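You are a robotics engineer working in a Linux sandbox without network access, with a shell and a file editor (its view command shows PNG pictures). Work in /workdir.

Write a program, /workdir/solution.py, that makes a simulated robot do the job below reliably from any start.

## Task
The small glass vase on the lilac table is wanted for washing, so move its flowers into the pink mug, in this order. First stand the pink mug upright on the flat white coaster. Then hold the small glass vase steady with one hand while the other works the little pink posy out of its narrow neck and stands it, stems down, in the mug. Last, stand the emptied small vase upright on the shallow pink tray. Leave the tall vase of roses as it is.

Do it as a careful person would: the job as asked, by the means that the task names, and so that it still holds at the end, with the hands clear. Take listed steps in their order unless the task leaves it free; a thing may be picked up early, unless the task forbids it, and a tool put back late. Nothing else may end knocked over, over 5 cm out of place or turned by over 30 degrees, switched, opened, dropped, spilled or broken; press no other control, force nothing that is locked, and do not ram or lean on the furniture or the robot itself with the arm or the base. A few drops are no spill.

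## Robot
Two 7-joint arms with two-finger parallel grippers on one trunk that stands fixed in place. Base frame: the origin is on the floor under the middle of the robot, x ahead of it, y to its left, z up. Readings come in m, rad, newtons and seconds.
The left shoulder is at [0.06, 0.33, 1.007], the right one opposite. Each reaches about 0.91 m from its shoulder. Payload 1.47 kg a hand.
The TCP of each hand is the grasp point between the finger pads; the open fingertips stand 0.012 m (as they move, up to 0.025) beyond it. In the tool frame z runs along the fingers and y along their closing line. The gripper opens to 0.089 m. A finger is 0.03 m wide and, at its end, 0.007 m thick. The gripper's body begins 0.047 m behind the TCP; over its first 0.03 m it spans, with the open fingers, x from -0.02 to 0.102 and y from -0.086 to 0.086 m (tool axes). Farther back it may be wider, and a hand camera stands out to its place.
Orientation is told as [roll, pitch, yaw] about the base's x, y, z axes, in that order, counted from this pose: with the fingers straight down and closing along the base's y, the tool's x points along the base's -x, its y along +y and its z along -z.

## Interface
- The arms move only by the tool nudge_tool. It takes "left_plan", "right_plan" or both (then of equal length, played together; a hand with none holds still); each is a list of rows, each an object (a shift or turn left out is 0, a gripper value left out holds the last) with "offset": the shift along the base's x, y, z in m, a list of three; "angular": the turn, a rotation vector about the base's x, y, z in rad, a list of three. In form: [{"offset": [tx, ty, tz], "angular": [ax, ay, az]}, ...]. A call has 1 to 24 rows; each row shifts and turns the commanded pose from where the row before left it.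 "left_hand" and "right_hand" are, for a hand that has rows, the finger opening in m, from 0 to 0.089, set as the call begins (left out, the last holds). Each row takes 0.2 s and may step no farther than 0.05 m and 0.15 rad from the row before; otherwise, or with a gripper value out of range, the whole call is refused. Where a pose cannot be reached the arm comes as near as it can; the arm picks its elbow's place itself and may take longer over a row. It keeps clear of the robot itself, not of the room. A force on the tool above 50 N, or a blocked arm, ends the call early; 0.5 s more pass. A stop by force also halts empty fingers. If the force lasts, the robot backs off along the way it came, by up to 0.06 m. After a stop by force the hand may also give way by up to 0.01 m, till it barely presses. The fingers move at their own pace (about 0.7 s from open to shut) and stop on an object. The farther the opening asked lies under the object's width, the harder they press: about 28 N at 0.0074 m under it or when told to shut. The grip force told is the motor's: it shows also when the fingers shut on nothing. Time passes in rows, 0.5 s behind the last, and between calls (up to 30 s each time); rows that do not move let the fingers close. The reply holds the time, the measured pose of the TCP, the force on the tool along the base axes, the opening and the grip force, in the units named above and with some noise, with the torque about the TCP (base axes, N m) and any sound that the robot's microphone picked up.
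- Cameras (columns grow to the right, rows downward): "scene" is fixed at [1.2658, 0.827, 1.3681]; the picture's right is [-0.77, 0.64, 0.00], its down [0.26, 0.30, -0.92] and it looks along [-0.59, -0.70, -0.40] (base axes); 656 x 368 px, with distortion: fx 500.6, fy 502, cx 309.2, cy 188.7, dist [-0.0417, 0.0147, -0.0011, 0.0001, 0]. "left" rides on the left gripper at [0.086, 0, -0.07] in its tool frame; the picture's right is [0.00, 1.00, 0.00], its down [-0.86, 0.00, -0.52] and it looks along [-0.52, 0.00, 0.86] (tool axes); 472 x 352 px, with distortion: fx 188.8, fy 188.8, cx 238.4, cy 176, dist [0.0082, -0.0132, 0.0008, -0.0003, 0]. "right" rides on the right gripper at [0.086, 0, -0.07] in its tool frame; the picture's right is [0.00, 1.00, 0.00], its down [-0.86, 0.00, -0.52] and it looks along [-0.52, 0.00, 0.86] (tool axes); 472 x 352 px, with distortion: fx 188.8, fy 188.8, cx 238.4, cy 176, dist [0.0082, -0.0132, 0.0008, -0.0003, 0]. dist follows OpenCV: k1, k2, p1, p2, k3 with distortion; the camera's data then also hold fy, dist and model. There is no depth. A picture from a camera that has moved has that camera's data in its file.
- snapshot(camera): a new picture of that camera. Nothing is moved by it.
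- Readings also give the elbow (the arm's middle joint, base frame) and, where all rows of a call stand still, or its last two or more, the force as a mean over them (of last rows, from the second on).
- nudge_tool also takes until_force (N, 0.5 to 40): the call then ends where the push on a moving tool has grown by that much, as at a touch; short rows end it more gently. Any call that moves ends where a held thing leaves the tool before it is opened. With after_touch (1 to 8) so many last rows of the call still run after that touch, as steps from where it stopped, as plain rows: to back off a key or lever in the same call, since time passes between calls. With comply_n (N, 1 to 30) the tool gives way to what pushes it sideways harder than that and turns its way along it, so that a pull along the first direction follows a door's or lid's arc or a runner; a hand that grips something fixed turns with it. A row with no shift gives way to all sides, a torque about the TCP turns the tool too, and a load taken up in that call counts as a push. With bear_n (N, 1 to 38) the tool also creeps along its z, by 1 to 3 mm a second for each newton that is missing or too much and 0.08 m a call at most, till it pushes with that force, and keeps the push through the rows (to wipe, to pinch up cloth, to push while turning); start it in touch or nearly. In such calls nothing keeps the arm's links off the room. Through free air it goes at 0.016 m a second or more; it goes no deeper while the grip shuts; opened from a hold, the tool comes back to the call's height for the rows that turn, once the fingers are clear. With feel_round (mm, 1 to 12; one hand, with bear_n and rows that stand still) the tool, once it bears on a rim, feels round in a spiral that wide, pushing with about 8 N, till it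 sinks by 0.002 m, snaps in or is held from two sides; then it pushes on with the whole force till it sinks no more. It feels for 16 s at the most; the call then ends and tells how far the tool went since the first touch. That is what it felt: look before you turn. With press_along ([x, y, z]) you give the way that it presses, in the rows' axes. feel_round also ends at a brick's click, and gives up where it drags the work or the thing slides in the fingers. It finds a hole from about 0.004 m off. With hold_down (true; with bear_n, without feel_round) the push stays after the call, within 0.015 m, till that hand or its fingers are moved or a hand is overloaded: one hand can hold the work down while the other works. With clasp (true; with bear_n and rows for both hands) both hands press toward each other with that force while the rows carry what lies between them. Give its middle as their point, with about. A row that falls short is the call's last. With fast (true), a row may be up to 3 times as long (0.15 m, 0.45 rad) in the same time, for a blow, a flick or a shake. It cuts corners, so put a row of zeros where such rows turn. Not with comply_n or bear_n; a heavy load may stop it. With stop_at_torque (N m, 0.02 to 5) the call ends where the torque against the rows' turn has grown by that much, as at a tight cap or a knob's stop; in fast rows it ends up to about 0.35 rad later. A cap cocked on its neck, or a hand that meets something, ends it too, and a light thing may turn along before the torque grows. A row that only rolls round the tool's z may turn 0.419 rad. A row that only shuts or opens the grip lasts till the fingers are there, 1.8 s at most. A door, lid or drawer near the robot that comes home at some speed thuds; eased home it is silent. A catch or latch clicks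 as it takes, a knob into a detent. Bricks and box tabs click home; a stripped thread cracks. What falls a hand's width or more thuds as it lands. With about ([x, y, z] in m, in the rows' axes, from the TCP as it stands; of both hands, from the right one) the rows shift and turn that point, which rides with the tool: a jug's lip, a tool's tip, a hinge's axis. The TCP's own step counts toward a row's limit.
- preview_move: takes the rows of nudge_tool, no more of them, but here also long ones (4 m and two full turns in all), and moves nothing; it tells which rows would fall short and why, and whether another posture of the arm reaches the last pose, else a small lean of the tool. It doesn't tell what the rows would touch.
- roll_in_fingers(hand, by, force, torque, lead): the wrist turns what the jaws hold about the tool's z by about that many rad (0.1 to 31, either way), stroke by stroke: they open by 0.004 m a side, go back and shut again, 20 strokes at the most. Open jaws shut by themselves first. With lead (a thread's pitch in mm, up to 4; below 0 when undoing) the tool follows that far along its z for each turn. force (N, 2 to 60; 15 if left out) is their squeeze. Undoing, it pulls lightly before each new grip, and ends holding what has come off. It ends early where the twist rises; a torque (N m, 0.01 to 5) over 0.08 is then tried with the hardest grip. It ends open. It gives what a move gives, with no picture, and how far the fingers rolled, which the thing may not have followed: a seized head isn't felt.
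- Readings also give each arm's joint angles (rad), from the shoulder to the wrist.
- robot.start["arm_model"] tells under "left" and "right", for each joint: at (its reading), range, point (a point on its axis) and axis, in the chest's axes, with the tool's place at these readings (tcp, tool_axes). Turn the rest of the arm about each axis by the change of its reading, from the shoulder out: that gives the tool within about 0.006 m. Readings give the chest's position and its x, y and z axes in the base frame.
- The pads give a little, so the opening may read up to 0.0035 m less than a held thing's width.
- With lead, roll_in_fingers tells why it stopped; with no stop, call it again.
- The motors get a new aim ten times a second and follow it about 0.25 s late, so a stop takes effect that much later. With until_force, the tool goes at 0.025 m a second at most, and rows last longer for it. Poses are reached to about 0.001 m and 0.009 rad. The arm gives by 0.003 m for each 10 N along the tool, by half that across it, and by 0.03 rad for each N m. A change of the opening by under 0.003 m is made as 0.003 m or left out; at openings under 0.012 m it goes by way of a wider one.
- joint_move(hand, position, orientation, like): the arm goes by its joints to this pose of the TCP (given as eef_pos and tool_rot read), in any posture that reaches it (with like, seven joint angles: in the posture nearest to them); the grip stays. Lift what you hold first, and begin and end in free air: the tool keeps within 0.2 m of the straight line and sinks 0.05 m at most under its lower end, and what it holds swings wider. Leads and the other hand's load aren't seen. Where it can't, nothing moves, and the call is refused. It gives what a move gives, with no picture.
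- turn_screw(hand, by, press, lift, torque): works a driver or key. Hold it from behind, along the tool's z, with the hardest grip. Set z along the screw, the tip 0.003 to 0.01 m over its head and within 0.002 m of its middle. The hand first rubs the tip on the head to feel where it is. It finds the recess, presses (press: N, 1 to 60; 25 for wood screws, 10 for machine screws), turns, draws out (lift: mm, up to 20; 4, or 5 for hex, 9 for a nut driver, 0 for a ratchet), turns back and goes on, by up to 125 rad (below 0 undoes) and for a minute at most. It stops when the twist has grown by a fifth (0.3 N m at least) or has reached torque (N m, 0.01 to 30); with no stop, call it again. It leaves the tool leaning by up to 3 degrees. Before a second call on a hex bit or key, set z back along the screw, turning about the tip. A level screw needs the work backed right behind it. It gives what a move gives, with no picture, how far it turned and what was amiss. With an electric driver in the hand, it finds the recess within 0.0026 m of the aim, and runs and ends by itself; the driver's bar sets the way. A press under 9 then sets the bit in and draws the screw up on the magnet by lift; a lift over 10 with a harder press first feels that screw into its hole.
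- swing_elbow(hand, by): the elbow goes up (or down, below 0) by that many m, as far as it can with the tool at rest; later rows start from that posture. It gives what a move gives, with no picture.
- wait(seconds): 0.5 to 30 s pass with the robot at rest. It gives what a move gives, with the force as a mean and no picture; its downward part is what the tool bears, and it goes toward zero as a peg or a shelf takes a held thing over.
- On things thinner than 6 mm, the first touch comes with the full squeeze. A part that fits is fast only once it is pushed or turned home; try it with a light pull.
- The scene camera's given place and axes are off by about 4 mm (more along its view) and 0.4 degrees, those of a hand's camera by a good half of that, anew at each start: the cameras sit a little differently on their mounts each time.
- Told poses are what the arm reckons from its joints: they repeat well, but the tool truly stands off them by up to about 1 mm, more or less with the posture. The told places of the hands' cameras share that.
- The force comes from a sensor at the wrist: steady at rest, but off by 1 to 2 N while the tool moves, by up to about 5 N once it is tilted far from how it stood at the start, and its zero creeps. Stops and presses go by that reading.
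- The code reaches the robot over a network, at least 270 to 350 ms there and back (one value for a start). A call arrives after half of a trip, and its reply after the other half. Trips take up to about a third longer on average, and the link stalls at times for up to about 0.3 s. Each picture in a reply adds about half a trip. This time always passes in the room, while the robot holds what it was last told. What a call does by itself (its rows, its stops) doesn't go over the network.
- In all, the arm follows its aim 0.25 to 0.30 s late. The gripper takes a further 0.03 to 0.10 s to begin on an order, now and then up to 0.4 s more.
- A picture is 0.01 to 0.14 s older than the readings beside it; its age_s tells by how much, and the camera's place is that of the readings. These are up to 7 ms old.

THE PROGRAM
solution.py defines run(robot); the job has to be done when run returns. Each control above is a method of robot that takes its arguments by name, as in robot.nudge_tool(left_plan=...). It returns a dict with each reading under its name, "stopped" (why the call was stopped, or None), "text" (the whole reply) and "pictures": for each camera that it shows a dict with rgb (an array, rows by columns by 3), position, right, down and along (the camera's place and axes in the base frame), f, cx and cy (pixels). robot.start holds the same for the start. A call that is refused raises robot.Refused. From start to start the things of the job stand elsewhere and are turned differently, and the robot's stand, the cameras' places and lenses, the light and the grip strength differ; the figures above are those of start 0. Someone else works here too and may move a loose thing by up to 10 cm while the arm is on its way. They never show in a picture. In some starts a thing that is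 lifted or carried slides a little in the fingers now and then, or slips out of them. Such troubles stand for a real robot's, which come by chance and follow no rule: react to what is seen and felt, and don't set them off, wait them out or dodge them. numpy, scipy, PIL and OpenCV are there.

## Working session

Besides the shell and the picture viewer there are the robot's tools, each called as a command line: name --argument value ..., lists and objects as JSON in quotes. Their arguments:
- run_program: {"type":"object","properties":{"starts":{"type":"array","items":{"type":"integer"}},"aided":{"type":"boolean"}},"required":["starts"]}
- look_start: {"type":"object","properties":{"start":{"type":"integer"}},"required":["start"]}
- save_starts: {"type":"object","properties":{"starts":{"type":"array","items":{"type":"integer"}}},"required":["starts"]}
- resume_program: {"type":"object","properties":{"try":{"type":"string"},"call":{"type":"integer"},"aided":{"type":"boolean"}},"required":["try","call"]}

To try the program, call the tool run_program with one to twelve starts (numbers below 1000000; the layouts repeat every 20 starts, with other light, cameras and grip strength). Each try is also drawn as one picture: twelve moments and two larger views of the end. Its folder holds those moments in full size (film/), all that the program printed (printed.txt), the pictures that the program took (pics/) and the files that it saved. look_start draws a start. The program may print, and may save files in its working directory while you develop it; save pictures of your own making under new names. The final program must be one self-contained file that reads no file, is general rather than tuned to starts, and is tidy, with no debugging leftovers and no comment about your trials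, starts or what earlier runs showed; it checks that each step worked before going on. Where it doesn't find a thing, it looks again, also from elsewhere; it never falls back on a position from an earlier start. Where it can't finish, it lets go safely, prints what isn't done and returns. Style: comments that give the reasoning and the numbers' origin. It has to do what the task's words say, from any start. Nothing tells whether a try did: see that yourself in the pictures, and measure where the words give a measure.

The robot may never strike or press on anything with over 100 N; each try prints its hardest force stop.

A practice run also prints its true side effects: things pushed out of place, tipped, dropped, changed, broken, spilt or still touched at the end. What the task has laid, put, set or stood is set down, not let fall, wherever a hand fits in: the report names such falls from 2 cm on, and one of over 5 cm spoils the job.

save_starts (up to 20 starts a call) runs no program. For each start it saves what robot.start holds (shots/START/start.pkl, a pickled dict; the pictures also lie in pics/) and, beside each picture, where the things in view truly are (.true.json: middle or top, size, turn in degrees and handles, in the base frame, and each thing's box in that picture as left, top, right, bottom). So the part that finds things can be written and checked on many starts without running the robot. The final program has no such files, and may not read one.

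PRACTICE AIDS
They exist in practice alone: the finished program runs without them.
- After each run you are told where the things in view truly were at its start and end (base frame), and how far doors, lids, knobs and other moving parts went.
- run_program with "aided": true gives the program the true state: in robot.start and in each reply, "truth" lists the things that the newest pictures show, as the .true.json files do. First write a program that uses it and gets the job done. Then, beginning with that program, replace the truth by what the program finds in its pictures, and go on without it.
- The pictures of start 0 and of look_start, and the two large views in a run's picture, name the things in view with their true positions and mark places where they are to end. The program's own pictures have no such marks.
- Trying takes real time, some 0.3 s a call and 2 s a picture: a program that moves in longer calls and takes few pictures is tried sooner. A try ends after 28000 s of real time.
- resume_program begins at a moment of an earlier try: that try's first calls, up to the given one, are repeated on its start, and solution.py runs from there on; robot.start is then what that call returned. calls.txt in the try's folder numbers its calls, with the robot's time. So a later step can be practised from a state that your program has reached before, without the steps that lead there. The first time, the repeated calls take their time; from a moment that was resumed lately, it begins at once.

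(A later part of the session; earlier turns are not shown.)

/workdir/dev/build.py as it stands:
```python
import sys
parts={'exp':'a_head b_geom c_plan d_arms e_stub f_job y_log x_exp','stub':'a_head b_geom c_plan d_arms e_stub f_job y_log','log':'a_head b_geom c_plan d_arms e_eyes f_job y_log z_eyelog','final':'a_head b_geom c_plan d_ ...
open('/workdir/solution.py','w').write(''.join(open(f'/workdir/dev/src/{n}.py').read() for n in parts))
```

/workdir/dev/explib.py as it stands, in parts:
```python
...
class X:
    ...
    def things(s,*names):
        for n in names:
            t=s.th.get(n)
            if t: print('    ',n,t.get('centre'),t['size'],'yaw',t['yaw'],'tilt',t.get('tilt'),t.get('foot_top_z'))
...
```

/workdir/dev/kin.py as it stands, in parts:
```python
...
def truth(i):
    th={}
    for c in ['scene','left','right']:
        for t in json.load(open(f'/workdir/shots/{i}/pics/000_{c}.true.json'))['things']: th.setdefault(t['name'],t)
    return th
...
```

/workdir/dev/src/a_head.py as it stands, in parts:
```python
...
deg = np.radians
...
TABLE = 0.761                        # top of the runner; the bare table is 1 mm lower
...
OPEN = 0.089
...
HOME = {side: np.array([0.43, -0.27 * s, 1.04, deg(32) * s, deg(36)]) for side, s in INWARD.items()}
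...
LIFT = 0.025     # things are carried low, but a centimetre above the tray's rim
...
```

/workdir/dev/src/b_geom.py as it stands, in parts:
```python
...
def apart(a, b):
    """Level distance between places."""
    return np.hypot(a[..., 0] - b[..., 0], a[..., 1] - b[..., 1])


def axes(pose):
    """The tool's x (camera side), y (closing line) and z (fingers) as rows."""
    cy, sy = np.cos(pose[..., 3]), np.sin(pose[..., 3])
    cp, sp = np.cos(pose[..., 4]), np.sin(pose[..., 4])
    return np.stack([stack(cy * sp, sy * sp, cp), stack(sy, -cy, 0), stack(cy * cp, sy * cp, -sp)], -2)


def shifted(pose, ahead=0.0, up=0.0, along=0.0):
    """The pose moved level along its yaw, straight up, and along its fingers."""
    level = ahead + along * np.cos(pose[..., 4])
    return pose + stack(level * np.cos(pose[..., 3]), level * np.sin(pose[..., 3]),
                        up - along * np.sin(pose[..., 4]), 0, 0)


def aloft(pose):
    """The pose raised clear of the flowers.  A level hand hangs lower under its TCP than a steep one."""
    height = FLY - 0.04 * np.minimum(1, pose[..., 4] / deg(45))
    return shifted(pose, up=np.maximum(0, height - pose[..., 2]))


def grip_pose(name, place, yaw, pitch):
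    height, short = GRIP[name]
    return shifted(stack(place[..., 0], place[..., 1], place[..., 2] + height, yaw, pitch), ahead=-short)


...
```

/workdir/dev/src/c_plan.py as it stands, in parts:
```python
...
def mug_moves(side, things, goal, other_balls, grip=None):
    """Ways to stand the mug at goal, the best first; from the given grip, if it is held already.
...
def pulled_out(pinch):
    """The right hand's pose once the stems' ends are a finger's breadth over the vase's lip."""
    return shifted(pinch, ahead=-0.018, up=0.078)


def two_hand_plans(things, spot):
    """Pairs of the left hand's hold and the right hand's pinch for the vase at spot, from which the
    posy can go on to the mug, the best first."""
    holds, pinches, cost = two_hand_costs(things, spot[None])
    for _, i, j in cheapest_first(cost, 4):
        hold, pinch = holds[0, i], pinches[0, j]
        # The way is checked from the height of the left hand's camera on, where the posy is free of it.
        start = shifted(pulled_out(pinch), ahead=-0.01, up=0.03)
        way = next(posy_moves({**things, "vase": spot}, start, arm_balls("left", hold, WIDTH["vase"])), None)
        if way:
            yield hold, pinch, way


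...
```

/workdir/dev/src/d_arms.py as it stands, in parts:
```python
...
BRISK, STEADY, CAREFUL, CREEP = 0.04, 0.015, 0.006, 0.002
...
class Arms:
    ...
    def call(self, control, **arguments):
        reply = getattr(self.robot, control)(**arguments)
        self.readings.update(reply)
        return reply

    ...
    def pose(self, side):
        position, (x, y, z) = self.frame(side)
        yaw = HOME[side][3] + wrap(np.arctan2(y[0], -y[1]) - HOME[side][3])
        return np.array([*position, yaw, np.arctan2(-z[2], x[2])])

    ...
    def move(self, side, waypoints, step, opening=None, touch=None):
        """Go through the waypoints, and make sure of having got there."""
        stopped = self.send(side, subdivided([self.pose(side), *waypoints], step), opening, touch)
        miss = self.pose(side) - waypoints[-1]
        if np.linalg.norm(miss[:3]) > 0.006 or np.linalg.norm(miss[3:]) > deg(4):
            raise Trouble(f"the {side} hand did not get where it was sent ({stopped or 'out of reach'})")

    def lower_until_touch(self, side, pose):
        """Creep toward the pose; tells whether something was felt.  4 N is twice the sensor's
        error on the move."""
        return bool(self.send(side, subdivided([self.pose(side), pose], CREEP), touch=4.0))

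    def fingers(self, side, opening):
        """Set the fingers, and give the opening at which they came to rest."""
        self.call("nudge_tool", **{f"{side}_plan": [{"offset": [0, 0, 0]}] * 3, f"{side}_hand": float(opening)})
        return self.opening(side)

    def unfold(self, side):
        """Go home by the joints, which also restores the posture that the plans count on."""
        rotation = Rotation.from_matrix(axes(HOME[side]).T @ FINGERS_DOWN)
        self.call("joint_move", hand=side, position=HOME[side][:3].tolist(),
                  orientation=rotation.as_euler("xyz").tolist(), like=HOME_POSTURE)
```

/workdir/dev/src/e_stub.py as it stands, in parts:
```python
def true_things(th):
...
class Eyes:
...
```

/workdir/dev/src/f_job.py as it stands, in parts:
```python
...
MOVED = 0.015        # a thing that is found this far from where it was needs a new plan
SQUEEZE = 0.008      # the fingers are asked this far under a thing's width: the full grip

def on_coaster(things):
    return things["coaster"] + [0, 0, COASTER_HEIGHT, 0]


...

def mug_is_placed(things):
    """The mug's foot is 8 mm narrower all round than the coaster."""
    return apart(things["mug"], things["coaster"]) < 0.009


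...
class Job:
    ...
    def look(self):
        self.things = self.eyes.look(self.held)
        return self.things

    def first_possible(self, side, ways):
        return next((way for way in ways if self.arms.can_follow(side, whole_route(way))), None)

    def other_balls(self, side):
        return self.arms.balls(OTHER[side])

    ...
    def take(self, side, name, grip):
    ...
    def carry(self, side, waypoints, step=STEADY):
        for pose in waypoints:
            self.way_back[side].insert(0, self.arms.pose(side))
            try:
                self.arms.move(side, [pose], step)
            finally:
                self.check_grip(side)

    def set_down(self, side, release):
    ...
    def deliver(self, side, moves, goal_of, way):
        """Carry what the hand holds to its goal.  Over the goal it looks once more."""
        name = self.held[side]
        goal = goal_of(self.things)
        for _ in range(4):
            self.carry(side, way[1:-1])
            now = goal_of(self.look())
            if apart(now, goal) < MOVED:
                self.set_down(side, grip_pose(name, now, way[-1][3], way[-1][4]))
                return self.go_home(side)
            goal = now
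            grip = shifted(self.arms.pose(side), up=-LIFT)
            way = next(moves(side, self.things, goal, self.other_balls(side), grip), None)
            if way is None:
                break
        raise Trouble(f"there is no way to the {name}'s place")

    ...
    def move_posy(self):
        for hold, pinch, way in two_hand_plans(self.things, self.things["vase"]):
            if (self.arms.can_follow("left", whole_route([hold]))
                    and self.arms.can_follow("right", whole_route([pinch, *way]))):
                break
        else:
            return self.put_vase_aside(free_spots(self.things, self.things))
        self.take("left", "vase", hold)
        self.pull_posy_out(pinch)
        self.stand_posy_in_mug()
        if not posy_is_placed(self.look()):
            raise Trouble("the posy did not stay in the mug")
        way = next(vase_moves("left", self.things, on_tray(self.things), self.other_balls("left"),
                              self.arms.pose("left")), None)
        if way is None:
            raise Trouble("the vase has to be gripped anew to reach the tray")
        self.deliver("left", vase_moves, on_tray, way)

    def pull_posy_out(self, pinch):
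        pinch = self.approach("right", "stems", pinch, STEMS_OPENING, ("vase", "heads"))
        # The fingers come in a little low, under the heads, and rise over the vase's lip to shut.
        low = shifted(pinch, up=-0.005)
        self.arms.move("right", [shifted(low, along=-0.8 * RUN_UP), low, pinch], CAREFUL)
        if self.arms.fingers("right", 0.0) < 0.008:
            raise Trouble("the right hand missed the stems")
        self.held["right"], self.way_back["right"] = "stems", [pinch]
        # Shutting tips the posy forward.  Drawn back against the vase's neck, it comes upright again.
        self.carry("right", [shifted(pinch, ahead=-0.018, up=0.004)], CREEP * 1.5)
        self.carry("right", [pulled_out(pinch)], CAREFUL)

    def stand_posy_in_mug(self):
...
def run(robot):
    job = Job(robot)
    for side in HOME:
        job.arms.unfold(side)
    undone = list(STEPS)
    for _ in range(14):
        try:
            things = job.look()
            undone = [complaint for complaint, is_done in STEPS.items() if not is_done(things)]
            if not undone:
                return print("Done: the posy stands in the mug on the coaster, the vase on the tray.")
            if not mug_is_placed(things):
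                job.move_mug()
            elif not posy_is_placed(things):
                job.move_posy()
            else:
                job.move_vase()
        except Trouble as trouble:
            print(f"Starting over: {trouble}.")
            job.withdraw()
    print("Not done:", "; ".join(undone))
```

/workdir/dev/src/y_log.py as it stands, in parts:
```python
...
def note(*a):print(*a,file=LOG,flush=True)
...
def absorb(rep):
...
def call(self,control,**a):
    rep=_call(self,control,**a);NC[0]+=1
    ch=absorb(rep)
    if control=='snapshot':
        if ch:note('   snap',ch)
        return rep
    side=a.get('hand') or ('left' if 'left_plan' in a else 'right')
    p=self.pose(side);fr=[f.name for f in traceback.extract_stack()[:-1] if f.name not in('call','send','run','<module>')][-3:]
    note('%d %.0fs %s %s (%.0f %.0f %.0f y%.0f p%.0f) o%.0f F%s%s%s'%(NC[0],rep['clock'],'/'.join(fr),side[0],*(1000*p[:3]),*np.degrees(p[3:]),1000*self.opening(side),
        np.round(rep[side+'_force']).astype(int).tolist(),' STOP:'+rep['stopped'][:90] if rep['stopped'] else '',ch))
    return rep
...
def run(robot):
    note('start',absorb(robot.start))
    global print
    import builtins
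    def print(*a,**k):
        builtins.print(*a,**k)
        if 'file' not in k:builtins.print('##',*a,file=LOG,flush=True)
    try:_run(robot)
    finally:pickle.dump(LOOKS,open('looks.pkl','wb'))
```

```bash
cd /workdir/dev; cat > src/x_exp.py <<'E'

def quick(self,held):return true_things(TH)
Eyes.look=quick
def _run(robot):
    job = Job(robot);A=job.arms
    for side in HOME:
        job.arms.unfold(side)
    T=job.look()
    way=job.first_possible('right',mug_moves('right',T,on_coaster(T),job.other_balls('right')))
    g=job.take('right','mug',way[0]);job.carry('right',[shifted(g,up=LIFT),*way[2:-1]])
    yaw,pitch=way[-1][3:]
    def st():
        T=true_things(TH);return T['coaster'].copy(),T['mug'].copy()
    for a,b in [(-8,0),(-4,0),(-12,0),(0,8),(0,-8),(8,0),(-8,8),(0,0)]:
        c,m=st();h=m[3];u=np.array([np.cos(h),np.sin(h)]);v=np.array([-u[1],u[0]])
        p=A.pose('right');p[:2]+=c[:2]+0.001*(a*u+b*v)-m[:2];p[2]=TABLE+0.004+0.073
        A.move('right',[shifted(p,up=0.008)],CAREFUL);A.lower_until_touch('right',shifted(p,up=-0.004));A.fingers('right',OPEN)
        c0,m0=st();A.call('wait',seconds=5) if 0 else absorb(robot.wait(seconds=5));c1,m1=st()
        f=lambda d:'(%.0f %.0f)'%(1000*d[:2]@u,1000*d[:2]@v)
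        print((a,b),'rel yaw %d'%(np.degrees(h-c0[3])%90),'off',f(m0-c0),'->',f(m1-c1),'drift',f(c1-c0),'turn %d'%np.degrees(c1[3]-c0[3]))
        g=grip_pose('mug',m1,yaw,pitch);A.move('right',[g],STEADY);A.fingers('right',0.07);A.move('right',[shifted(g,up=0.01)],CAREFUL)
E
python3 build.py exp
```

```text
(no output)
```

run_program --starts '[3,9]' --aided true

```text
start 3: the program ran to its end; ended at 152 s after 66 calls; force stops 0; side effects: staff mug is still touched; picture: runs/013_start3/film.png
truly, at the start (base frame, m): mug middle [0.503, -0.165, 0.809], turned 151.0 degrees; coaster middle [0.821, -0.059, 0.763], turned 99.0 degrees; small glass vase middle [0.75, 0.04, 0.795], turned -90.0 degrees; pink posy middle [0.75, 0.034, 0.835], turned -90.0 degrees; staff mug top [0.519, -0.174, 0.768], turned 151.0 degrees; nib drying tray middle [0.65, 0.22, 0.768], turned -90.0 degrees
truly, at the end (base frame, m): mug middle [0.859, -0.001, 0.82], turned 62.0 degrees; coaster middle [0.852, -0.02, 0.763], turned 100.0 degrees; small glass vase middle [0.75, 0.04, 0.795], turned -90.0 degrees; pink posy middle [0.751, 0.038, 0.835], turned -83.0 degrees; staff mug top [0.851, -0.017, 0.78], turned 62.0 degrees; nib drying tray middle [0.65, 0.22, 0.768], turned -90.0 degrees; lilac table near leaf second support bar middle [0.817, -0.26, 0.691], slid to 0.0 (shut 0.0, open 0.42); lilac table near leaf first support bar middle [0.817, 0.34, 0.691], slid to 0.0 (shut 0.0, open 0.42)
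truly, parts that move: lilac table near leaf second support bar slides from 0 (shut) to 420 (open) mm: 0 at the start, 0 to 0 on the way, 0 at the end; lilac table near leaf first support bar slides from 0 (shut) to 420 (open) mm: 0 at the start, 0 to 0 on the way, 0 at the end
(-8, 0) rel yaw 53 off (-6 -0) -> (-6 -0) drift (0 0) turn 0
(-4, 0) rel yaw 53 off (-4 1) -> (-5 1) drift (2 3) turn -1
(-12, 0) rel yaw 52 off (-13 -0) -> (-12 -2) drift (-1 -3) turn -2
(0, 8) rel yaw 52 off (-0 10) -> (-0 10) drift (0 0) turn 0
(0, -8) rel yaw 52 off (1 -8) -> (0 -8) drift (3 -4) turn 0
(8, 0) rel yaw 52 off (8 1) -> (8 1) drift (13 -0) turn 1
(-8, 8) rel yaw 50 off (-9 8) -> (-8 7) drift (1 3) turn 0
(0, 0) rel yaw 52 off (-2 -1) -> (-1 -2) drift (15 -0) turn 0

start 9: the program ran to its end; ended at 153 s after 71 calls; force stops 0; side effects: staff mug is still touched; picture: runs/013_start9/film.png
truly, at the start (base frame, m): mug middle [0.489, 0.081, 0.808], turned -68.0 degrees; coaster middle [0.809, -0.07, 0.763], turned 10.0 degrees; small glass vase middle [0.75, 0.04, 0.795], turned -90.0 degrees; pink posy middle [0.75, 0.034, 0.835], turned -90.0 degrees; staff mug top [0.482, 0.098, 0.768], turned -68.0 degrees; nib drying tray middle [0.65, 0.22, 0.768], turned -90.0 degrees
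truly, at the end (base frame, m): mug middle [0.854, -0.054, 0.821], turned 13.0 degrees; coaster middle [0.835, -0.059, 0.763], turned 15.0 degrees; small glass vase middle [0.75, 0.04, 0.795], turned -90.0 degrees; pink posy middle [0.75, 0.034, 0.835], turned -90.0 degrees; staff mug top [0.836, -0.059, 0.78], turned 13.0 degrees; nib drying tray middle [0.65, 0.221, 0.768], turned -90.0 degrees; lilac table near leaf second support bar middle [0.817, -0.26, 0.691], slid to 0.0 (shut 0.0, open 0.42); lilac table near leaf first support bar middle [0.817, 0.34, 0.691], slid to 0.0 (shut 0.0, open 0.42)
truly, parts that move: lilac table near leaf first support bar slides from 0 (shut) to 420 (open) mm: 0 at the start, 0 to 0 on the way, 0 at the end; lilac table near leaf second support bar slides from 0 (shut) to 420 (open) mm: 0 at the start, 0 to 0 on the way, 0 at the end
(-8, 0) rel yaw 87 off (-9 -0) -> (-8 -0) drift (-0 -2) turn 0
(-4, 0) rel yaw 86 off (-4 0) -> (-4 -1) drift (3 -3) turn 0
(-12, 0) rel yaw 86 off (-12 0) -> (-12 0) drift (-2 1) turn 0
(0, 8) rel yaw 87 off (0 8) -> (-1 8) drift (4 10) turn 0
(0, -8) rel yaw 87 off (1 -9) -> (-0 -8) drift (1 -4) turn 0
(8, 0) rel yaw 87 off (7 -1) -> (7 -1) drift (5 0) turn 0
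(-8, 8) rel yaw 85 off (-8 10) -> (-9 9) drift (3 7) turn 1
(0, 0) rel yaw 88 off (-1 -0) -> (-1 -0) drift (3 -2) turn 0
```

```bash
cd /workdir/dev; python3 - <<'E'
from kin import truth
for i in range(20):
    t=truth(i);c=t['coaster'];v=t['small glass vase']
    print(i,c['centre'],c['yaw'],'dy %.3f'%(c['centre'][1]-v['centre'][1]),c['foot_top_z'],c['tilt'])
E
ls -la --time-style=full-iso ../runs | tail -5
```

```text
0 [0.608, -0.142, 0.763] -130.0 dy -0.132 [0.761, 0.765] 0
1 [0.709, -0.283, 0.764] -93.0 dy -0.223 [0.762, 0.766] 0
2 [0.877, 0.018, 0.763] -131.0 dy -0.072 [0.761, 0.765] 0
3 [0.821, -0.059, 0.763] 99.0 dy -0.099 [0.761, 0.765] 0
4 [0.778, -0.11, 0.763] 78.0 dy -0.100 [0.761, 0.765] 0
5 [0.709, -0.182, 0.764] -93.0 dy -0.222 [0.762, 0.766] 0
6 [0.755, -0.068, 0.763] 35.0 dy -0.108 [0.761, 0.765] 0
7 [0.709, -0.182, 0.764] -92.0 dy -0.222 [0.761, 0.766] 0
8 [0.674, -0.084, 0.764] 89.0 dy -0.224 [0.762, 0.766] 0
9 [0.809, -0.07, 0.763] 10.0 dy -0.110 [0.761, 0.765] 0
10 [0.874, -0.125, 0.763] 53.0 dy -0.065 [0.761, 0.765] 0
11 [0.886, -0.115, 0.763] -97.0 dy -0.055 [0.761, 0.765] 0
12 [0.637, -0.003, 0.763] -104.0 dy -0.093 [0.761, 0.765] 0
13 [0.708, -0.131, 0.764] -91.0 dy -0.221 [0.762, 0.766] 0
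14 [0.802, -0.07, 0.763] 104.0 dy -0.110 [0.761, 0.765] 0
15 [0.841, -0.11, 0.763] -74.0 dy -0.100 [0.761, 0.765] 0
16 [0.703, -0.278, 0.764] -15.0 dy -0.218 [0.762, 0.766] 0
17 [0.834, -0.075, 0.763] -24.0 dy -0.115 [0.761, 0.765] 0
18 [0.786, -0.064, 0.763] 91.0 dy -0.104 [0.761, 0.765] 0
19 [0.7, -0.073, 0.763] 59.0 dy -0.113 [0.761, 0.765] 0
drwxr-xr-x  4 agent agent 4096 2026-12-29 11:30:49.580762587 +0000 012_start5
drwxr-xr-x  4 agent agent 4096 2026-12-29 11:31:58.592765109 +0000 012_start7
drwxr-xr-x  4 agent agent 4096 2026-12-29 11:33:47.744769099 +0000 012_start9
drwxr-xr-x  4 agent agent 4096 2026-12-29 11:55:02.304815683 +0000 013_start3
drwxr-xr-x  4 agent agent 4096 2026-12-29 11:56:39.032819218 +0000 013_start9
```

```bash
cd /workdir/dev; cat > src/x_exp.py <<'E'

def quick(self,held):return true_things(TH)
Eyes.look=quick
def _run(robot):
    job = Job(robot);A=job.arms;out=open('exp.txt','w')
    for side in HOME:
        job.arms.unfold(side)
    T=job.look()
    way=job.first_possible('right',mug_moves('right',T,on_coaster(T),job.other_balls('right')))
    g=job.take('right','mug',way[0]);job.carry('right',[shifted(g,up=LIFT),*way[2:-1]])
    yaw,pitch=way[-1][3:]
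    def st():
        T=true_things(TH);return T['coaster'].copy(),T['mug'].copy()
    for a,b,mode in [(a,b,m) for a,b in [(-7,0),(-10,0),(-4,0),(-7,0)] for m in (0,1,2)]:
        c,m=st();h=m[3];u=np.array([np.cos(h),np.sin(h)]);v=np.array([-u[1],u[0]])
        p=A.pose('right');p[:2]+=c[:2]+0.001*(a*u+b*v)-m[:2];p[2]=TABLE+0.004+0.073
        A.move('right',[shifted(p,up=0.008)],CAREFUL)
        if mode==0:A.lower_until_touch('right',shifted(p,up=-0.004))
        else:A.move('right',[shifted(p,up=[0,0.0,0.003][mode])],CREEP)
        F=A.readings['right_force'][2];z=TH['mug']['centre'][2]
        A.fingers('right',OPEN)
        c0,m0=st();cs=[c0]
        f=lambda d:'(%.0f %.0f)'%(1000*d[:2]@u,1000*d[:2]@v)
        for k in range(3):
            absorb(robot.wait(seconds=4));cs.append(st()[0])
        c1,m1=st()
        print((a,b),mode,'F',F,z,'ry %d'%(np.degrees(h-c0[3])%90),'off',f(m0-c0),f(m1-c1),'drift',*[f(c-c0) for c in cs[1:]],'turn %d'%np.degrees(c1[3]-c0[3]),file=out,flush=True)
        g=grip_pose('mug',m1,yaw,pitch);A.move('right',[g],STEADY);A.fingers('right',0.07);A.move('right',[shifted(g,up=0.01)],CAREFUL)
E
python3 build.py exp
```

```text
(no output)
```

run_program --starts '[14,18,19]' --aided true

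```text
start 14: the program crashed; ended at 6 s after 2 calls; force stops 0; side effects: none; picture: runs/014_start14/film.png
truly, at the start (base frame, m): mug middle [0.508, -0.04, 0.808], turned -129.0 degrees; coaster middle [0.802, -0.07, 0.763], turned 104.0 degrees; small glass vase middle [0.75, 0.04, 0.795], turned -90.0 degrees; pink posy middle [0.75, 0.034, 0.835], turned -90.0 degrees; staff mug top [0.519, -0.026, 0.768], turned -129.0 degrees; nib drying tray middle [0.65, 0.22, 0.768], turned -90.0 degrees
truly, at the end (base frame, m): mug middle [0.508, -0.04, 0.808], turned -129.0 degrees; coaster middle [0.802, -0.07, 0.763], turned 104.0 degrees; small glass vase middle [0.75, 0.04, 0.795], turned -90.0 degrees; pink posy middle [0.75, 0.034, 0.835], turned -90.0 degrees; staff mug top [0.519, -0.026, 0.768], turned -129.0 degrees; nib drying tray middle [0.65, 0.22, 0.768], turned -90.0 degrees
Traceback (most recent call last):
  File "solution.py", line 887, in run
    try:_run(robot)
        ~~~~^^^^^^^
  File "solution.py", line 898, in _run
    g=job.take('right','mug',way[0]);job.carry('right',[shifted(g,up=LIFT),*way[2:-1]])
                             ~~~^^^
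TypeError: 'NoneType' object is not subscriptable

start 18: the program ran to its end; ended at 317 s after 118 calls; force stops 0; side effects: staff mug is still touched; picture: runs/014_start18/film.png
truly, at the start (base frame, m): mug middle [0.547, -0.142, 0.809], turned 155.0 degrees; coaster middle [0.786, -0.064, 0.763], turned 91.0 degrees; small glass vase middle [0.75, 0.04, 0.795], turned -90.0 degrees; pink posy middle [0.75, 0.034, 0.835], turned -90.0 degrees; staff mug top [0.564, -0.15, 0.768], turned 155.0 degrees; nib drying tray middle [0.65, 0.22, 0.768], turned -90.0 degrees
truly, at the end (base frame, m): mug middle [0.793, -0.028, 0.823], turned 70.0 degrees; coaster middle [0.788, -0.04, 0.763], turned 94.0 degrees; small glass vase middle [0.75, 0.04, 0.795], turned -90.0 degrees; pink posy middle [0.749, 0.034, 0.837], turned -88.0 degrees; staff mug top [0.787, -0.045, 0.782], turned 70.0 degrees; nib drying tray middle [0.65, 0.22, 0.768], turned -90.0 degrees; lilac table near leaf second support bar middle [0.817, -0.26, 0.691], slid to 0.0 (shut 0.0, open 0.42); lilac table near leaf first support bar middle [0.817, 0.34, 0.691], slid to 0.0 (shut 0.0, open 0.42)
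truly, parts that move: lilac table near leaf second support bar slides from 0 (shut) to 420 (open) mm: 0 at the start, 0 to 0 on the way, 0 at the end; lilac table near leaf first support bar slides from 0 (shut) to 420 (open) mm: 0 at the start, 0 to 0 on the way, 0 at the end

start 19: the program ran to its end; ended at 311 s after 118 calls; force stops 0; side effects: coaster was pushed out of place; staff mug is still touched; picture: runs/014_start19/film.png
truly, at the start (base frame, m): mug middle [0.545, -0.014, 0.808], turned -104.0 degrees; coaster middle [0.7, -0.073, 0.763], turned 59.0 degrees; small glass vase middle [0.75, 0.04, 0.795], turned -90.0 degrees; pink posy middle [0.75, 0.034, 0.835], turned -90.0 degrees; staff mug top [0.549, 0.004, 0.768], turned -104.0 degrees; nib drying tray middle [0.65, 0.22, 0.768], turned -90.0 degrees
truly, at the end (base frame, m): mug middle [0.725, -0.018, 0.824], turned 34.0 degrees; coaster middle [0.716, -0.025, 0.763], turned 65.0 degrees; small glass vase middle [0.75, 0.041, 0.795], turned -89.0 degrees; pink posy middle [0.758, 0.047, 0.838], turned -84.0 degrees; staff mug top [0.711, -0.029, 0.783], turned 34.0 degrees; nib drying tray middle [0.65, 0.22, 0.768], turned -90.0 degrees; lilac table near leaf first support bar middle [0.817, 0.34, 0.691], slid to 0.0 (shut 0.0, open 0.42)
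truly, parts that move: lilac table near leaf second support bar slides from 0 (shut) to 420 (open) mm: 0 at the start, 0 to 0 on the way, 0 at the end; lilac table near leaf first support bar slides from 0 (shut) to 420 (open) mm: 0 at the start, 0 to 0 on the way, 0 at the end
```

```bash
cd /workdir; for d in runs/014*; do echo $d; cat $d/exp.txt; done
```

```text
runs/014_start14
runs/014_start18
(-7, 0) 0 F -1.8 0.813 ry 65 off (-7 1) (-7 1) drift (3 0) (7 5) (7 5) turn 1
(-7, 0) 1 F -2.4 0.813 ry 64 off (-7 0) (-7 -0) drift (3 3) (3 3) (3 3) turn 1
(-7, 0) 2 F -3.4 0.815 ry 63 off (-7 0) (-7 0) drift (4 -5) (8 -3) (8 -3) turn -1
(-10, 0) 0 F -0.4 0.813 ry 65 off (-10 -2) (-10 -2) drift (1 0) (1 0) (1 0) turn 0
(-10, 0) 1 F -3.2 0.814 ry 63 off (-10 -1) (-10 -1) drift (0 0) (0 0) (0 0) turn 0
(-10, 0) 2 F -3.1 0.814 ry 64 off (-10 0) (-10 0) drift (0 0) (0 0) (0 0) turn 0
(-4, 0) 0 F -1.1 0.813 ry 64 off (-4 -0) (-4 -0) drift (0 0) (0 0) (0 0) turn 0
(-4, 0) 1 F -1.9 0.813 ry 64 off (-3 -1) (-3 -1) drift (0 0) (0 0) (0 0) turn 0
(-4, 0) 2 F -2.9 0.816 ry 64 off (-4 0) (-4 0) drift (0 0) (0 0) (0 0) turn 0
(-7, 0) 0 F -0.7 0.813 ry 64 off (-6 1) (-6 1) drift (0 0) (0 0) (0 0) turn 0
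(-7, 0) 1 F -0.2 0.813 ry 64 off (-7 -2) (-7 -2) drift (0 0) (0 0) (0 0) turn 0
(-7, 0) 2 F -2.8 0.815 ry 64 off (-7 0) (-7 0) drift (0 0) (0 0) (0 0) turn 0
runs/014_start19
(-7, 0) 0 F -0.5 0.813 ry 65 off (-6 -0) (-7 -0) drift (4 7) (9 11) (12 5) turn 2
(-7, 0) 1 F -1.4 0.812 ry 64 off (-8 0) (-7 -0) drift (1 -3) (1 -3) (1 -3) turn 0
(-7, 0) 2 F -2.1 0.817 ry 63 off (-9 -2) (-10 -1) drift (5 2) (8 3) (10 0) turn 1
(-10, 0) 0 F -1.0 0.813 ry 62 off (-10 -0) (-10 -0) drift (0 0) (0 0) (0 0) turn 0
(-10, 0) 1 F -1.0 0.813 ry 62 off (-10 -0) (-9 1) drift (3 5) (4 8) (4 8) turn 0
(-10, 0) 2 F -2.0 0.815 ry 61 off (-10 0) (-10 0) drift (-0 -2) (-0 1) (0 4) turn 1
(-4, 0) 0 F 0.1 0.812 ry 60 off (-5 -0) (-1 1) drift (6 -0) (10 4) (10 5) turn 1
(-4, 0) 1 F -2.0 0.813 ry 60 off (-5 1) (-5 1) drift (0 0) (0 0) (0 0) turn 0
(-4, 0) 2 F -2.2 0.816 ry 60 off (-8 -2) (-8 -2) drift (0 0) (0 0) (0 0) turn 0
(-7, 0) 0 F -0.3 0.813 ry 60 off (-5 -1) (-5 -1) drift (0 0) (0 0) (0 0) turn 0
(-7, 0) 1 F -2.1 0.813 ry 59 off (-8 0) (-8 0) drift (0 0) (0 0) (0 0) turn 0
(-7, 0) 2 F -2.0 0.814 ry 59 off (-8 1) (-8 1) drift (0 0) (0 0) (0 0) turn 0
```

```bash
cd /workdir/dev; python3 - <<'E'
p='src/f_job.py';s=open(p).read()
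s=s.replace('''def mug_is_placed(things):
    """The mug's foot is 8 mm narrower all round than the coaster."""
    return apart(things["mug"], things["coaster"]) < 0.009
''','''def toward_handle(mug, distance):
    return mug + [distance * np.cos(mug[3]), distance * np.sin(mug[3]), 0, 0]


def mug_is_placed(things):
    return apart(toward_handle(things["mug"], MUG_BALANCE), things["coaster"]) < 0.012
''')
s=s.replace('''SQUEEZE = 0.008 ''','''MUG_BALANCE = 0.0095
SQUEEZE = 0.008 ''')
s=s.replace('''            if apart(now, goal) < MOVED:
                self.set_down''','''            if apart(now, goal) < MOVED:
                if name == "mug":
                    now = toward_handle(np.append(now[:3], self.things["mug"][3]), -MUG_BALANCE)
                self.set_down''')
s=s.replace('''        self.take("left", "vase", hold)
''','''        hold = self.take("left", "vase", hold)
        self.arms.lower_until_touch("left", shifted(hold, up=-0.005))
''')
s=s.replace('''        self.carry("right", [shifted(pinch, ahead=-0.018, up=0.004)], CREEP * 1.5)
        self.carry("right", [pulled_out(pinch)], CAREFUL)
''','''        self.carry("right", [shifted(pinch, ahead=-0.018, up=0.004), shifted(pinch, ahead=-0.008, up=0.008)], CREEP * 1.5)
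        self.carry("right", [shifted(pinch, ahead=-0.008, up=u) for u in (0.03,0.045,0.06)]+[pulled_out(pinch)], CAREFUL)
''')
open(p,'w').write(s)
p='src/c_plan.py';s=open(p).read()
s=s.replace("return shifted(pinch, ahead=-0.018, up=0.078)","return shifted(pinch, ahead=-0.008, up=0.078)")
s=s.replace("start = shifted(pulled_out(pinch), ahead=-0.01, up=0.03)","start = shifted(pulled_out(pinch), ahead=-0.02, up=0.03)")
open(p,'w').write(s)
p='src/f_job.py';s=open(p).read()
s=s.replace('ahead=-0.01, up=0.03)','ahead=-0.02, up=0.03)').replace("range(14)","range(8)")
open(p,'w').write(s)
p='src/y_log.py';s=open(p).read()
s=s.replace("""if f.name not in('call','send','run','<module>')][-3:]""","""if f.name not in('call','send','run','<module>','move','_run_code','_run_module_as_main')][-2:]""")
s=s.replace("""    note('%d %.0fs""","""    if any(f.name in('pull_posy_out','stand_posy_in_mug') for f in traceback.extract_stack()) and p[2]<0.97:
        r=axes(p)@(np.array(TH['pink posy']['centre'])-p[:3])*1000
        ch+=' REL(f%.0f s%.0f u%.0f) t%d'%(r[2],r[1],r[0],TH['pink posy']['tilt'])
    note('%d %.0fs""")
s=s.replace("""    finally:""","""    finally:
        T=true_things(TH);note('END coaster drift %.0f mug-coa %.0f posy tilt %d posy-mug %.0f vase-tray %.0f vase tilt %d'%(1000*apart(T['coaster'],C0),1000*apart(T['mug'],T['coaster']),TH['pink posy']['tilt'],1000*apart(T['heads'],T['mug']),1000*apart(T['vase'],T['tray']),TH['small glass vase']['tilt']))
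        """)
s=s.replace("""    global print""","""    C0=true_things(TH)['coaster']
    global print""")
open(p,'w').write(s)
E
cat > src/x_exp.py <<'E'

def quick(self,held):return true_things(TH)
Eyes.look=quick
E
python3 build.py exp
```

```text
(no output)
```

run_program --starts '[1,3,9,14]' --aided true

```text
start 1: the program ran to its end; ended at 124 s after 51 calls; force stops 0; side effects: none; picture: runs/015_start1/film.png
truly, at the start (base frame, m): mug middle [0.584, -0.262, 0.809], turned -1.0 degrees; coaster middle [0.709, -0.283, 0.764], turned -93.0 degrees; small glass vase middle [0.75, -0.06, 0.795], turned -90.0 degrees; pink posy middle [0.75, -0.066, 0.835], turned -90.0 degrees; staff mug top [0.566, -0.262, 0.768], turned -1.0 degrees; nib drying tray middle [0.65, 0.12, 0.768], turned -90.0 degrees
truly, at the end (base frame, m): mug middle [0.718, -0.282, 0.813], turned 25.0 degrees; coaster middle [0.71, -0.282, 0.763], turned -93.0 degrees; small glass vase middle [0.65, 0.119, 0.799], turned -89.0 degrees; pink posy middle [0.693, -0.303, 0.84], turned 169.0 degrees; staff mug top [0.702, -0.289, 0.772], turned 25.0 degrees; nib drying tray middle [0.65, 0.12, 0.768], turned -90.0 degrees
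truly, parts that move: lilac table near leaf second support bar slides from 0 (shut) to 420 (open) mm: 0 at the start, 0 to 0 on the way, 0 at the end; lilac table near leaf first support bar slides from 0 (shut) to 420 (open) mm: 0 at the start, 0 to 0 on the way, 0 at the end
Done: the posy stands in the mug on the coaster, the vase on the tray.

start 3: the program crashed; ended at 138 s after 55 calls; force stops 0; side effects: coaster was pushed out of place; bud vase is still touched; posy is still touched; picture: runs/015_start3/film.png
truly, at the start (base frame, m): mug middle [0.503, -0.165, 0.809], turned 151.0 degrees; coaster middle [0.821, -0.059, 0.763], turned 99.0 degrees; small glass vase middle [0.75, 0.04, 0.795], turned -90.0 degrees; pink posy middle [0.75, 0.034, 0.835], turned -90.0 degrees; staff mug top [0.519, -0.174, 0.768], turned 151.0 degrees; nib drying tray middle [0.65, 0.22, 0.768], turned -90.0 degrees
truly, at the end (base frame, m): mug middle [0.909, -0.048, 0.813], turned 56.0 degrees; coaster middle [0.901, -0.056, 0.763], turned 96.0 degrees; small glass vase middle [0.752, 0.04, 0.795], turned -88.0 degrees; pink posy middle [0.76, 0.052, 0.851], turned -122.0 degrees; staff mug top [0.899, -0.063, 0.772], turned 56.0 degrees; nib drying tray middle [0.65, 0.22, 0.768], turned -90.0 degrees; lilac table near leaf first support bar middle [0.817, 0.34, 0.691], slid to 0.0 (shut 0.0, open 0.42); lilac table near leaf second support bar middle [0.817, -0.26, 0.691], slid to 0.0 (shut 0.0, open 0.42)
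truly, parts that move: lilac table near leaf second support bar slides from 0 (shut) to 420 (open) mm: 0 at the start, 0 to 0 on the way, 0 at the end; lilac table near leaf first support bar slides from 0 (shut) to 420 (open) mm: 0 at the start, 0 to 0 on the way, 0 at the end
Starting over: the stems slipped from the right hand.
Starting over: the right hand did not get where it was sent (out of reach).
Traceback (most recent call last):
  File "solution.py", line 841, in run
    job.move_posy()
    ~~~~~~~~~~~~~^^
  File "solution.py", line 765, in move_posy
    self.pull_posy_out(pinch)
    ~~~~~~~~~~~~~~~~~~^^^^^^^
  File "solution.py", line 785, in pull_posy_out
    self.carry("right", [shifted(pinch, ahead=-0.008, up=u) for u in (0.03,0.045,0.06)]+[pulled_out(pinch)], CAREFUL)
    ~~~~~~~~~~^^^^^^^^^^^^^^^^^^^^^^^^^^^^^^^^^^^^^^^^^^^^^^^^^^^^^^^^^^^^^^^^^^^^^^^^^^^^^^^^^^^^^^^^^^^^^^^^^^^^^^^
  File "solution.py", line 685, in carry
    self.arms.move(side, [pose], step)
    ~~~~~~~~~~~~~~^^^^^^^^^^^^^^^^^^^^
  File "solution.py", line 545, in move
    raise Trouble(f"the {side} hand did not get where it was sent ({stopped or 'out of reach'})")
<run_path>.Trouble: the right hand did not get where it was sent (out of reach)

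During handling of the above exception, another exception occurred:

Traceback (most recent call last):
  File "solution.py", line 898, in run
    try:_run(robot)
        ~~~~^^^^^^^
  File "solution.py", line 846, in run
    job.withdraw()
    ~~~~~~~~~~~~^^
  File "solution.py", line 820, in withdraw
    self.arms.move(side, way or [grip], STEADY)
    ~~~~~~~~~~~~~~^^^^^^^^^^^^^^^^^^^^^^^^^^^^^
  File "solution.py", line 545, in move
    raise Trouble(f"the {side} hand did not get where it was sent ({stopped or 'out of reach'})")
<run_path>.Trouble: the right hand did not get where it was sent (out of reach)

start 9: the program ran to its end; ended at 132 s after 57 calls; force stops 0; side effects: none; picture: runs/015_start9/film.png
truly, at the start (base frame, m): mug middle [0.489, 0.081, 0.808], turned -68.0 degrees; coaster middle [0.809, -0.07, 0.763], turned 10.0 degrees; small glass vase middle [0.75, 0.04, 0.795], turned -90.0 degrees; pink posy middle [0.75, 0.034, 0.835], turned -90.0 degrees; staff mug top [0.482, 0.098, 0.768], turned -68.0 degrees; nib drying tray middle [0.65, 0.22, 0.768], turned -90.0 degrees
truly, at the end (base frame, m): mug middle [0.828, -0.048, 0.812], turned 4.0 degrees; coaster middle [0.82, -0.047, 0.763], turned 13.0 degrees; small glass vase middle [0.651, 0.22, 0.799], turned -26.0 degrees; pink posy middle [0.831, -0.051, 0.867], turned -156.0 degrees; staff mug top [0.81, -0.049, 0.772], turned 4.0 degrees; nib drying tray middle [0.65, 0.22, 0.768], turned -91.0 degrees
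truly, parts that move: lilac table near leaf first support bar slides from 0 (shut) to 420 (open) mm: 0 at the start, 0 to 0 on the way, 0 at the end; lilac table near leaf second support bar slides from 0 (shut) to 420 (open) mm: 0 at the start, 0 to 0 on the way, 0 at the end
Done: the posy stands in the mug on the coaster, the vase on the tray.

start 14: the program crashed; ended at 118 s after 45 calls; force stops 0; side effects: bud vase is still touched; posy is still touched; picture: runs/015_start14/film.png
truly, at the start (base frame, m): mug middle [0.508, -0.04, 0.808], turned -129.0 degrees; coaster middle [0.802, -0.07, 0.763], turned 104.0 degrees; small glass vase middle [0.75, 0.04, 0.795], turned -90.0 degrees; pink posy middle [0.75, 0.034, 0.835], turned -90.0 degrees; staff mug top [0.519, -0.026, 0.768], turned -129.0 degrees; nib drying tray middle [0.65, 0.22, 0.768], turned -90.0 degrees
truly, at the end (base frame, m): mug middle [0.815, -0.056, 0.813], turned -6.0 degrees; coaster middle [0.805, -0.055, 0.763], turned 110.0 degrees; small glass vase middle [0.76, 0.148, 0.795], turned -127.0 degrees; pink posy middle [0.765, 0.159, 0.852], turned -144.0 degrees; staff mug top [0.797, -0.054, 0.772], turned -6.0 degrees; nib drying tray middle [0.65, 0.22, 0.768], turned -90.0 degrees; lilac table near leaf first support bar middle [0.817, 0.34, 0.691], slid to 0.0 (shut 0.0, open 0.42)
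truly, parts that move: lilac table near leaf first support bar slides from 0 (shut) to 420 (open) mm: 0 at the start, 0 to 0 on the way, 0 at the end; lilac table near leaf second support bar slides from 0 (shut) to 420 (open) mm: 0 at the start, 0 to 0 on the way, 0 at the end
Starting over: the right hand did not get where it was sent (out of reach).
Traceback (most recent call last):
  File "solution.py", line 841, in run
    job.move_posy()
    ~~~~~~~~~~~~~^^
  File "solution.py", line 765, in move_posy
    self.pull_posy_out(pinch)
    ~~~~~~~~~~~~~~~~~~^^^^^^^
  File "solution.py", line 785, in pull_posy_out
    self.carry("right", [shifted(pinch, ahead=-0.008, up=u) for u in (0.03,0.045,0.06)]+[pulled_out(pinch)], CAREFUL)
    ~~~~~~~~~~^^^^^^^^^^^^^^^^^^^^^^^^^^^^^^^^^^^^^^^^^^^^^^^^^^^^^^^^^^^^^^^^^^^^^^^^^^^^^^^^^^^^^^^^^^^^^^^^^^^^^^^
  File "solution.py", line 685, in carry
    self.arms.move(side, [pose], step)
    ~~~~~~~~~~~~~~^^^^^^^^^^^^^^^^^^^^
  File "solution.py", line 545, in move
    raise Trouble(f"the {side} hand did not get where it was sent ({stopped or 'out of reach'})")
<run_path>.Trouble: the right hand did not get where it was sent (out of reach)

During handling of the above exception, another exception occurred:

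Traceback (most recent call last):
  File "solution.py", line 898, in run
    try:_run(robot)
        ~~~~^^^^^^^
  File "solution.py", line 846, in run
    job.withdraw()
    ~~~~~~~~~~~~^^
  File "solution.py", line 820, in withdraw
    self.arms.move(side, way or [grip], STEADY)
    ~~~~~~~~~~~~~~^^^^^^^^^^^^^^^^^^^^^^^^^^^^^
  File "solution.py", line 545, in move
    raise Trouble(f"the {side} hand did not get where it was sent ({stopped or 'out of reach'})")
<run_path>.Trouble: the right hand did not get where it was sent (out of reach)
```

```bash
cd /workdir; cat > dev/key.sh <<'E'
#!/bin/bash
# key lines of the logs of a run number
for d in $(ls -d /workdir/runs/$1*|sort -V); do echo "== $(basename $d)"; grep -E "${2:-^##|^END|refuses}" $d/log.txt | sed -E 's/ (coa|mug)\[[^]]*\] y-?[0-9]+ t[01]\b//g' | cut -c1-${3:-200}; done
E
chmod +x dev/key.sh; dev/key.sh 015 '^##|^END|refuses|REL' | sed -E 's/ posy\[[^]]*\] y-?[0-9]+ t[0-9]+//; s/(pull_posy_out|stand_posy_in_mug|move_posy)\///'
```

```text
== 015_start1
21 58s approach r (691 -122 845 y45 p-0) o55 F[0, 0, -1] REL(f80 s3 u-10) t0
22 63s pull_posy_out r (750 -61 846 y45 p0) o55 F[0, 0, -1] REL(f6 s-8 u-3) t9
23 65s fingers r (750 -61 846 y45 p0) o33 F[1, 1, 0] REL(f8 s-1 u-2) t8
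24 67s carry r (737 -74 850 y45 p0) o32 F[0, 1, 0] REL(f9 s-1 u-2) t4
25 69s carry r (745 -66 854 y45 p0) o32 F[1, 0, -1] REL(f9 s-0 u-2) t4
26 71s carry r (744 -70 871 y45 p1) o31 F[3, -2, -9] vase[751 -60 799] y-90 t0 REL(f7 s1 u-0) t9
27 73s carry r (745 -65 896 y45 p-1) o29 F[0, 0, -1] vase[749 -61 795] y-89 t1 REL(f9 s-0 u1) t5
28 75s carry r (744 -66 905 y45 p-0) o29 F[1, 0, -1] REL(f8 s-0 u2) t5
29 76s carry r (744 -67 925 y46 p0) o29 F[0, 1, -1] REL(f9 s0 u1) t6
30 78s carry r (729 -81 954 y45 p0) o29 F[1, 0, -1] REL(f9 s-0 u2) t6
31 79s carry r (732 -80 957 y45 p-0) o29 F[0, 1, -1] REL(f8 s1 u1) t5
32 83s carry r (691 -297 957 y33 p0) o29 F[1, 0, -1] REL(f8 s0 u2) t6
33 84s carry r (691 -295 955 y33 p-0) o29 F[1, 0, -1] REL(f8 s0 u1) t5
34 88s carry r (692 -296 877 y33 p-0) o29 F[1, 0, 0] REL(f9 s0 u1) t5
35 90s fingers r (692 -296 877 y32 p-0) o41 F[0, 1, -1] REL(f13 s-1 u-6) t7
36 91s fingers r (692 -296 877 y32 p-0) o65 F[0, 1, -1] REL(f10 s7 u-9) t10
37 93s fingers r (692 -296 877 y32 p-0) o89 F[0, 0, -1] REL(f7 s16 u-5) t1
38 98s stand_posy_in_mug r (620 -342 849 y33 p-0) o89 F[1, 1, -1] REL(f81 s6 u-9) t3
## Done: the posy stands in the mug on the coaster, the vase on the tray.
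END coaster drift 1 mug-coa 12 posy tilt 3 posy-mug 15 vase-tray 1 vase tilt 1
== 015_start3
22 65s approach r (678 -5 846 y32 p0) o54 F[-1, 0, -2] REL(f81 s6 u-11) t0
23 69s pull_posy_out r (750 39 845 y32 p-0) o54 F[-1, 0, -2] REL(f11 s7 u-4) t20
24 71s fingers r (750 40 846 y32 p0) o24 F[-2, 0, 0] REL(f23 s8 u2) t27
25 73s carry r (735 30 850 y33 p-0) o0 F[-2, 0, -1] STOP:stopped in row 6 (right hand): the held thing left the tool; the commanded pose is now the REL(f33 s5 u
## Starting over: the stems slipped from the right hand.
43 121s approach r (706 -32 846 y57 p0) o54 F[-1, 0, -2] REL(f92 s6 u-8) t21
44 126s pull_posy_out r (752 39 846 y57 p-0) o54 F[-2, 0, -2] REL(f8 s5 u-6) t22
45 128s fingers r (752 39 847 y57 p-0) o34 F[-3, 0, 0] vase[752 40 795] y-88 t2 REL(f11 s-0 u-8) t23
46 131s carry r (743 25 850 y57 p-0) o33 F[-1, 0, -2] REL(f16 s1 u-10) t12
47 132s carry r (748 33 853 y57 p-0) o33 F[-1, 0, -3] REL(f16 s-0 u-10) t12
48 134s carry r (748 31 872 y57 p1) o33 F[-1, -1, -10] vase[753 40 798] y-88 t1 REL(f15 s0 u-9) t16
49 136s carry r (747 30 884 y57 p1) o32 F[2, -1, -20] vase[755 39 807] y-88 t1 REL(f15 s2 u-10) t16
## Starting over: the right hand did not get where it was sent (out of reach).
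END coaster drift 80 mug-coa 8 posy tilt 21 posy-mug 183 vase-tray 207 vase tilt 0
== 015_start9
preview refuses right (0.48 0.10 0.83 y-15 p30) (0.48 0.10 0.86 y-15 p30) (0.72 -0.11 0.86 y69 p30) (0.81 -0.07 0.86 y69 p30) (0.81 -0.07 0.84 y69 p30)
preview refuses right (0.48 0.10 0.83 y-15 p30) (0.48 0.10 0.86 y-15 p30) (0.72 -0.11 0.86 y32 p30) (0.81 -0.07 0.86 y79 p30) (0.81 -0.07 0.84 y79 p30)
preview refuses right (0.48 0.10 0.83 y-15 p35) (0.48 0.10 0.86 y-15 p35) (0.72 -0.11 0.86 y69 p35) (0.81 -0.07 0.86 y69 p35) (0.81 -0.07 0.84 y69 p35)
preview refuses right (0.48 0.10 0.83 y-15 p40) (0.48 0.10 0.86 y-15 p40) (0.72 -0.11 0.86 y69 p40) (0.81 -0.07 0.86 y69 p40) (0.81 -0.07 0.84 y69 p40)
preview refuses right (0.48 0.10 0.83 y-15 p45) (0.48 0.10 0.86 y-15 p45) (0.72 -0.11 0.86 y69 p45) (0.81 -0.07 0.86 y69 p45) (0.81 -0.07 0.84 y69 p45)
22 73s approach r (678 -6 845 y32 p0) o55 F[0, -3, 1] REL(f81 s4 u-10) t0
23 77s pull_posy_out r (749 40 845 y32 p-0) o55 F[0, -3, 0] REL(f11 s7 u-5) t20
24 79s fingers r (748 40 846 y32 p-0) o40 F[0, -3, 0] REL(f12 s5 u-4) t22
25 81s carry r (734 31 850 y32 p-0) o40 F[0, -3, 0] REL(f16 s5 u-5) t10
26 83s carry r (742 34 854 y32 p0) o40 F[0, -3, 0] REL(f17 s5 u-4) t10
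27 84s carry r (742 36 877 y32 p-0) o40 F[0, -4, 0] REL(f16 s5 u-5) t10
28 86s carry r (742 36 891 y32 p-0) o40 F[0, -3, 0] REL(f16 s5 u-4) t10
29 87s carry r (742 36 906 y32 p-0) o40 F[0, -3, 0] REL(f17 s6 u-5) t10
30 89s carry r (743 36 925 y32 p0) o40 F[0, -3, 0] REL(f16 s5 u-5) t11
31 90s carry r (726 25 954 y32 p0) o40 F[0, -3, 0] REL(f16 s5 u-4) t11
32 91s carry r (726 25 956 y32 p0) o40 F[0, -3, 0] REL(f16 s6 u-4) t11
33 94s carry r (801 -60 956 y49 p-0) o40 F[0, -3, 0] REL(f16 s5 u-5) t10
34 94s carry r (803 -60 956 y49 p-0) o40 F[0, -3, 0] REL(f16 s5 u-4) t10
35 98s carry r (801 -59 876 y50 p-0) o40 F[0, -4, 1] REL(f16 s5 u-4) t11
36 100s fingers r (801 -59 876 y50 p0) o51 F[0, -3, 1] REL(f12 s4 u-5) t19
37 101s fingers r (801 -59 876 y49 p0) o65 F[0, -3, 1] REL(f11 s10 u-5) t18
38 103s fingers r (801 -59 876 y50 p0) o89 F[0, -4, 1] REL(f25 s18 u-9) t47
39 108s stand_posy_in_mug r (746 -125 849 y49 p0) o89 F[0, -3, 1] REL(f111 s16 u18) t47
## Done: the posy stands in the mug on the coaster, the vase on the tray.
END coaster drift 25 mug-coa 11 posy tilt 47 posy-mug 22 vase-tray 1 vase tilt 1
== 015_start14
33 101s approach r (709 80 846 y53 p0) o55 F[1, 0, -2] REL(f79 s-2 u-11) t2
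34 105s pull_posy_out r (760 148 846 y53 p-0) o55 F[1, 0, -2] REL(f6 s-5 u-8) t14
35 107s fingers r (760 148 846 y53 p-0) o35 F[1, 0, -2] REL(f7 s-2 u-5) t17
36 109s carry r (749 135 850 y53 p-0) o35 F[1, 2, -2] REL(f12 s-2 u-7) t8
37 111s carry r (755 141 854 y53 p0) o34 F[1, 0, -3] REL(f11 s-1 u-7) t8
38 113s carry r (755 140 873 y53 p1) o34 F[1, -2, -9] vase[761 149 799] y-127 t2 REL(f10 s-1 u-5) t12
39 114s carry r (756 139 883 y53 p1) o34 F[5, -2, -18] vase[763 148 806] y-127 t2 REL(f10 s-1 u-6) t13
## Starting over: the right hand did not get where it was sent (out of reach).
END coaster drift 15 mug-coa 9 posy tilt 14 posy-mug 223 vase-tray 131 vase tilt 2
```

```bash
cd /workdir/dev; cat > src/x_exp.py <<'E'

def quick(self,held):return true_things(TH)
Eyes.look=quick
def _run(robot):
    job = Job(robot);A=job.arms
    for side in HOME:A.unfold(side)
    T=job.look();v=T['vase']
    # hand upside-up, pitched upward so that the camera is low and near
    for yaw in (30,75):
        p=np.array([v[0],v[1],0.822,deg(yaw),0]);p=shifted(p,ahead=-0.075)
        A.move('right',[aloft(p),p],BRISK);robot.snapshot(camera='right');A.move('right',[aloft(p)],BRISK)
    A.move('right',[HOME['right']],BRISK)
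    hold,pinch,way=next(two_hand_plans(T,v))
    job.take('left','vase',hold)
    job.pull_posy_out(pinch)
    robot.snapshot(camera='left');robot.snapshot(camera='scene')
    p=A.pose('right');h=A.pose('left')
    q=p.copy();q[:2]=v[:2]+0.045*np.array([np.cos(h[3]),np.sin(h[3])]);q[2]=0.935
    A.move('right',[q],CAREFUL);robot.snapshot(camera='left')
    q[:2]=v[:2]+0.075*np.array([np.cos(h[3]),np.sin(h[3])]);A.move('right',[q],CAREFUL);q[2]=0.895;A.move('right',[q],CAREFUL);robot.snapshot(camera='left')
E
python3 build.py exp
```

```text
(no output)
```

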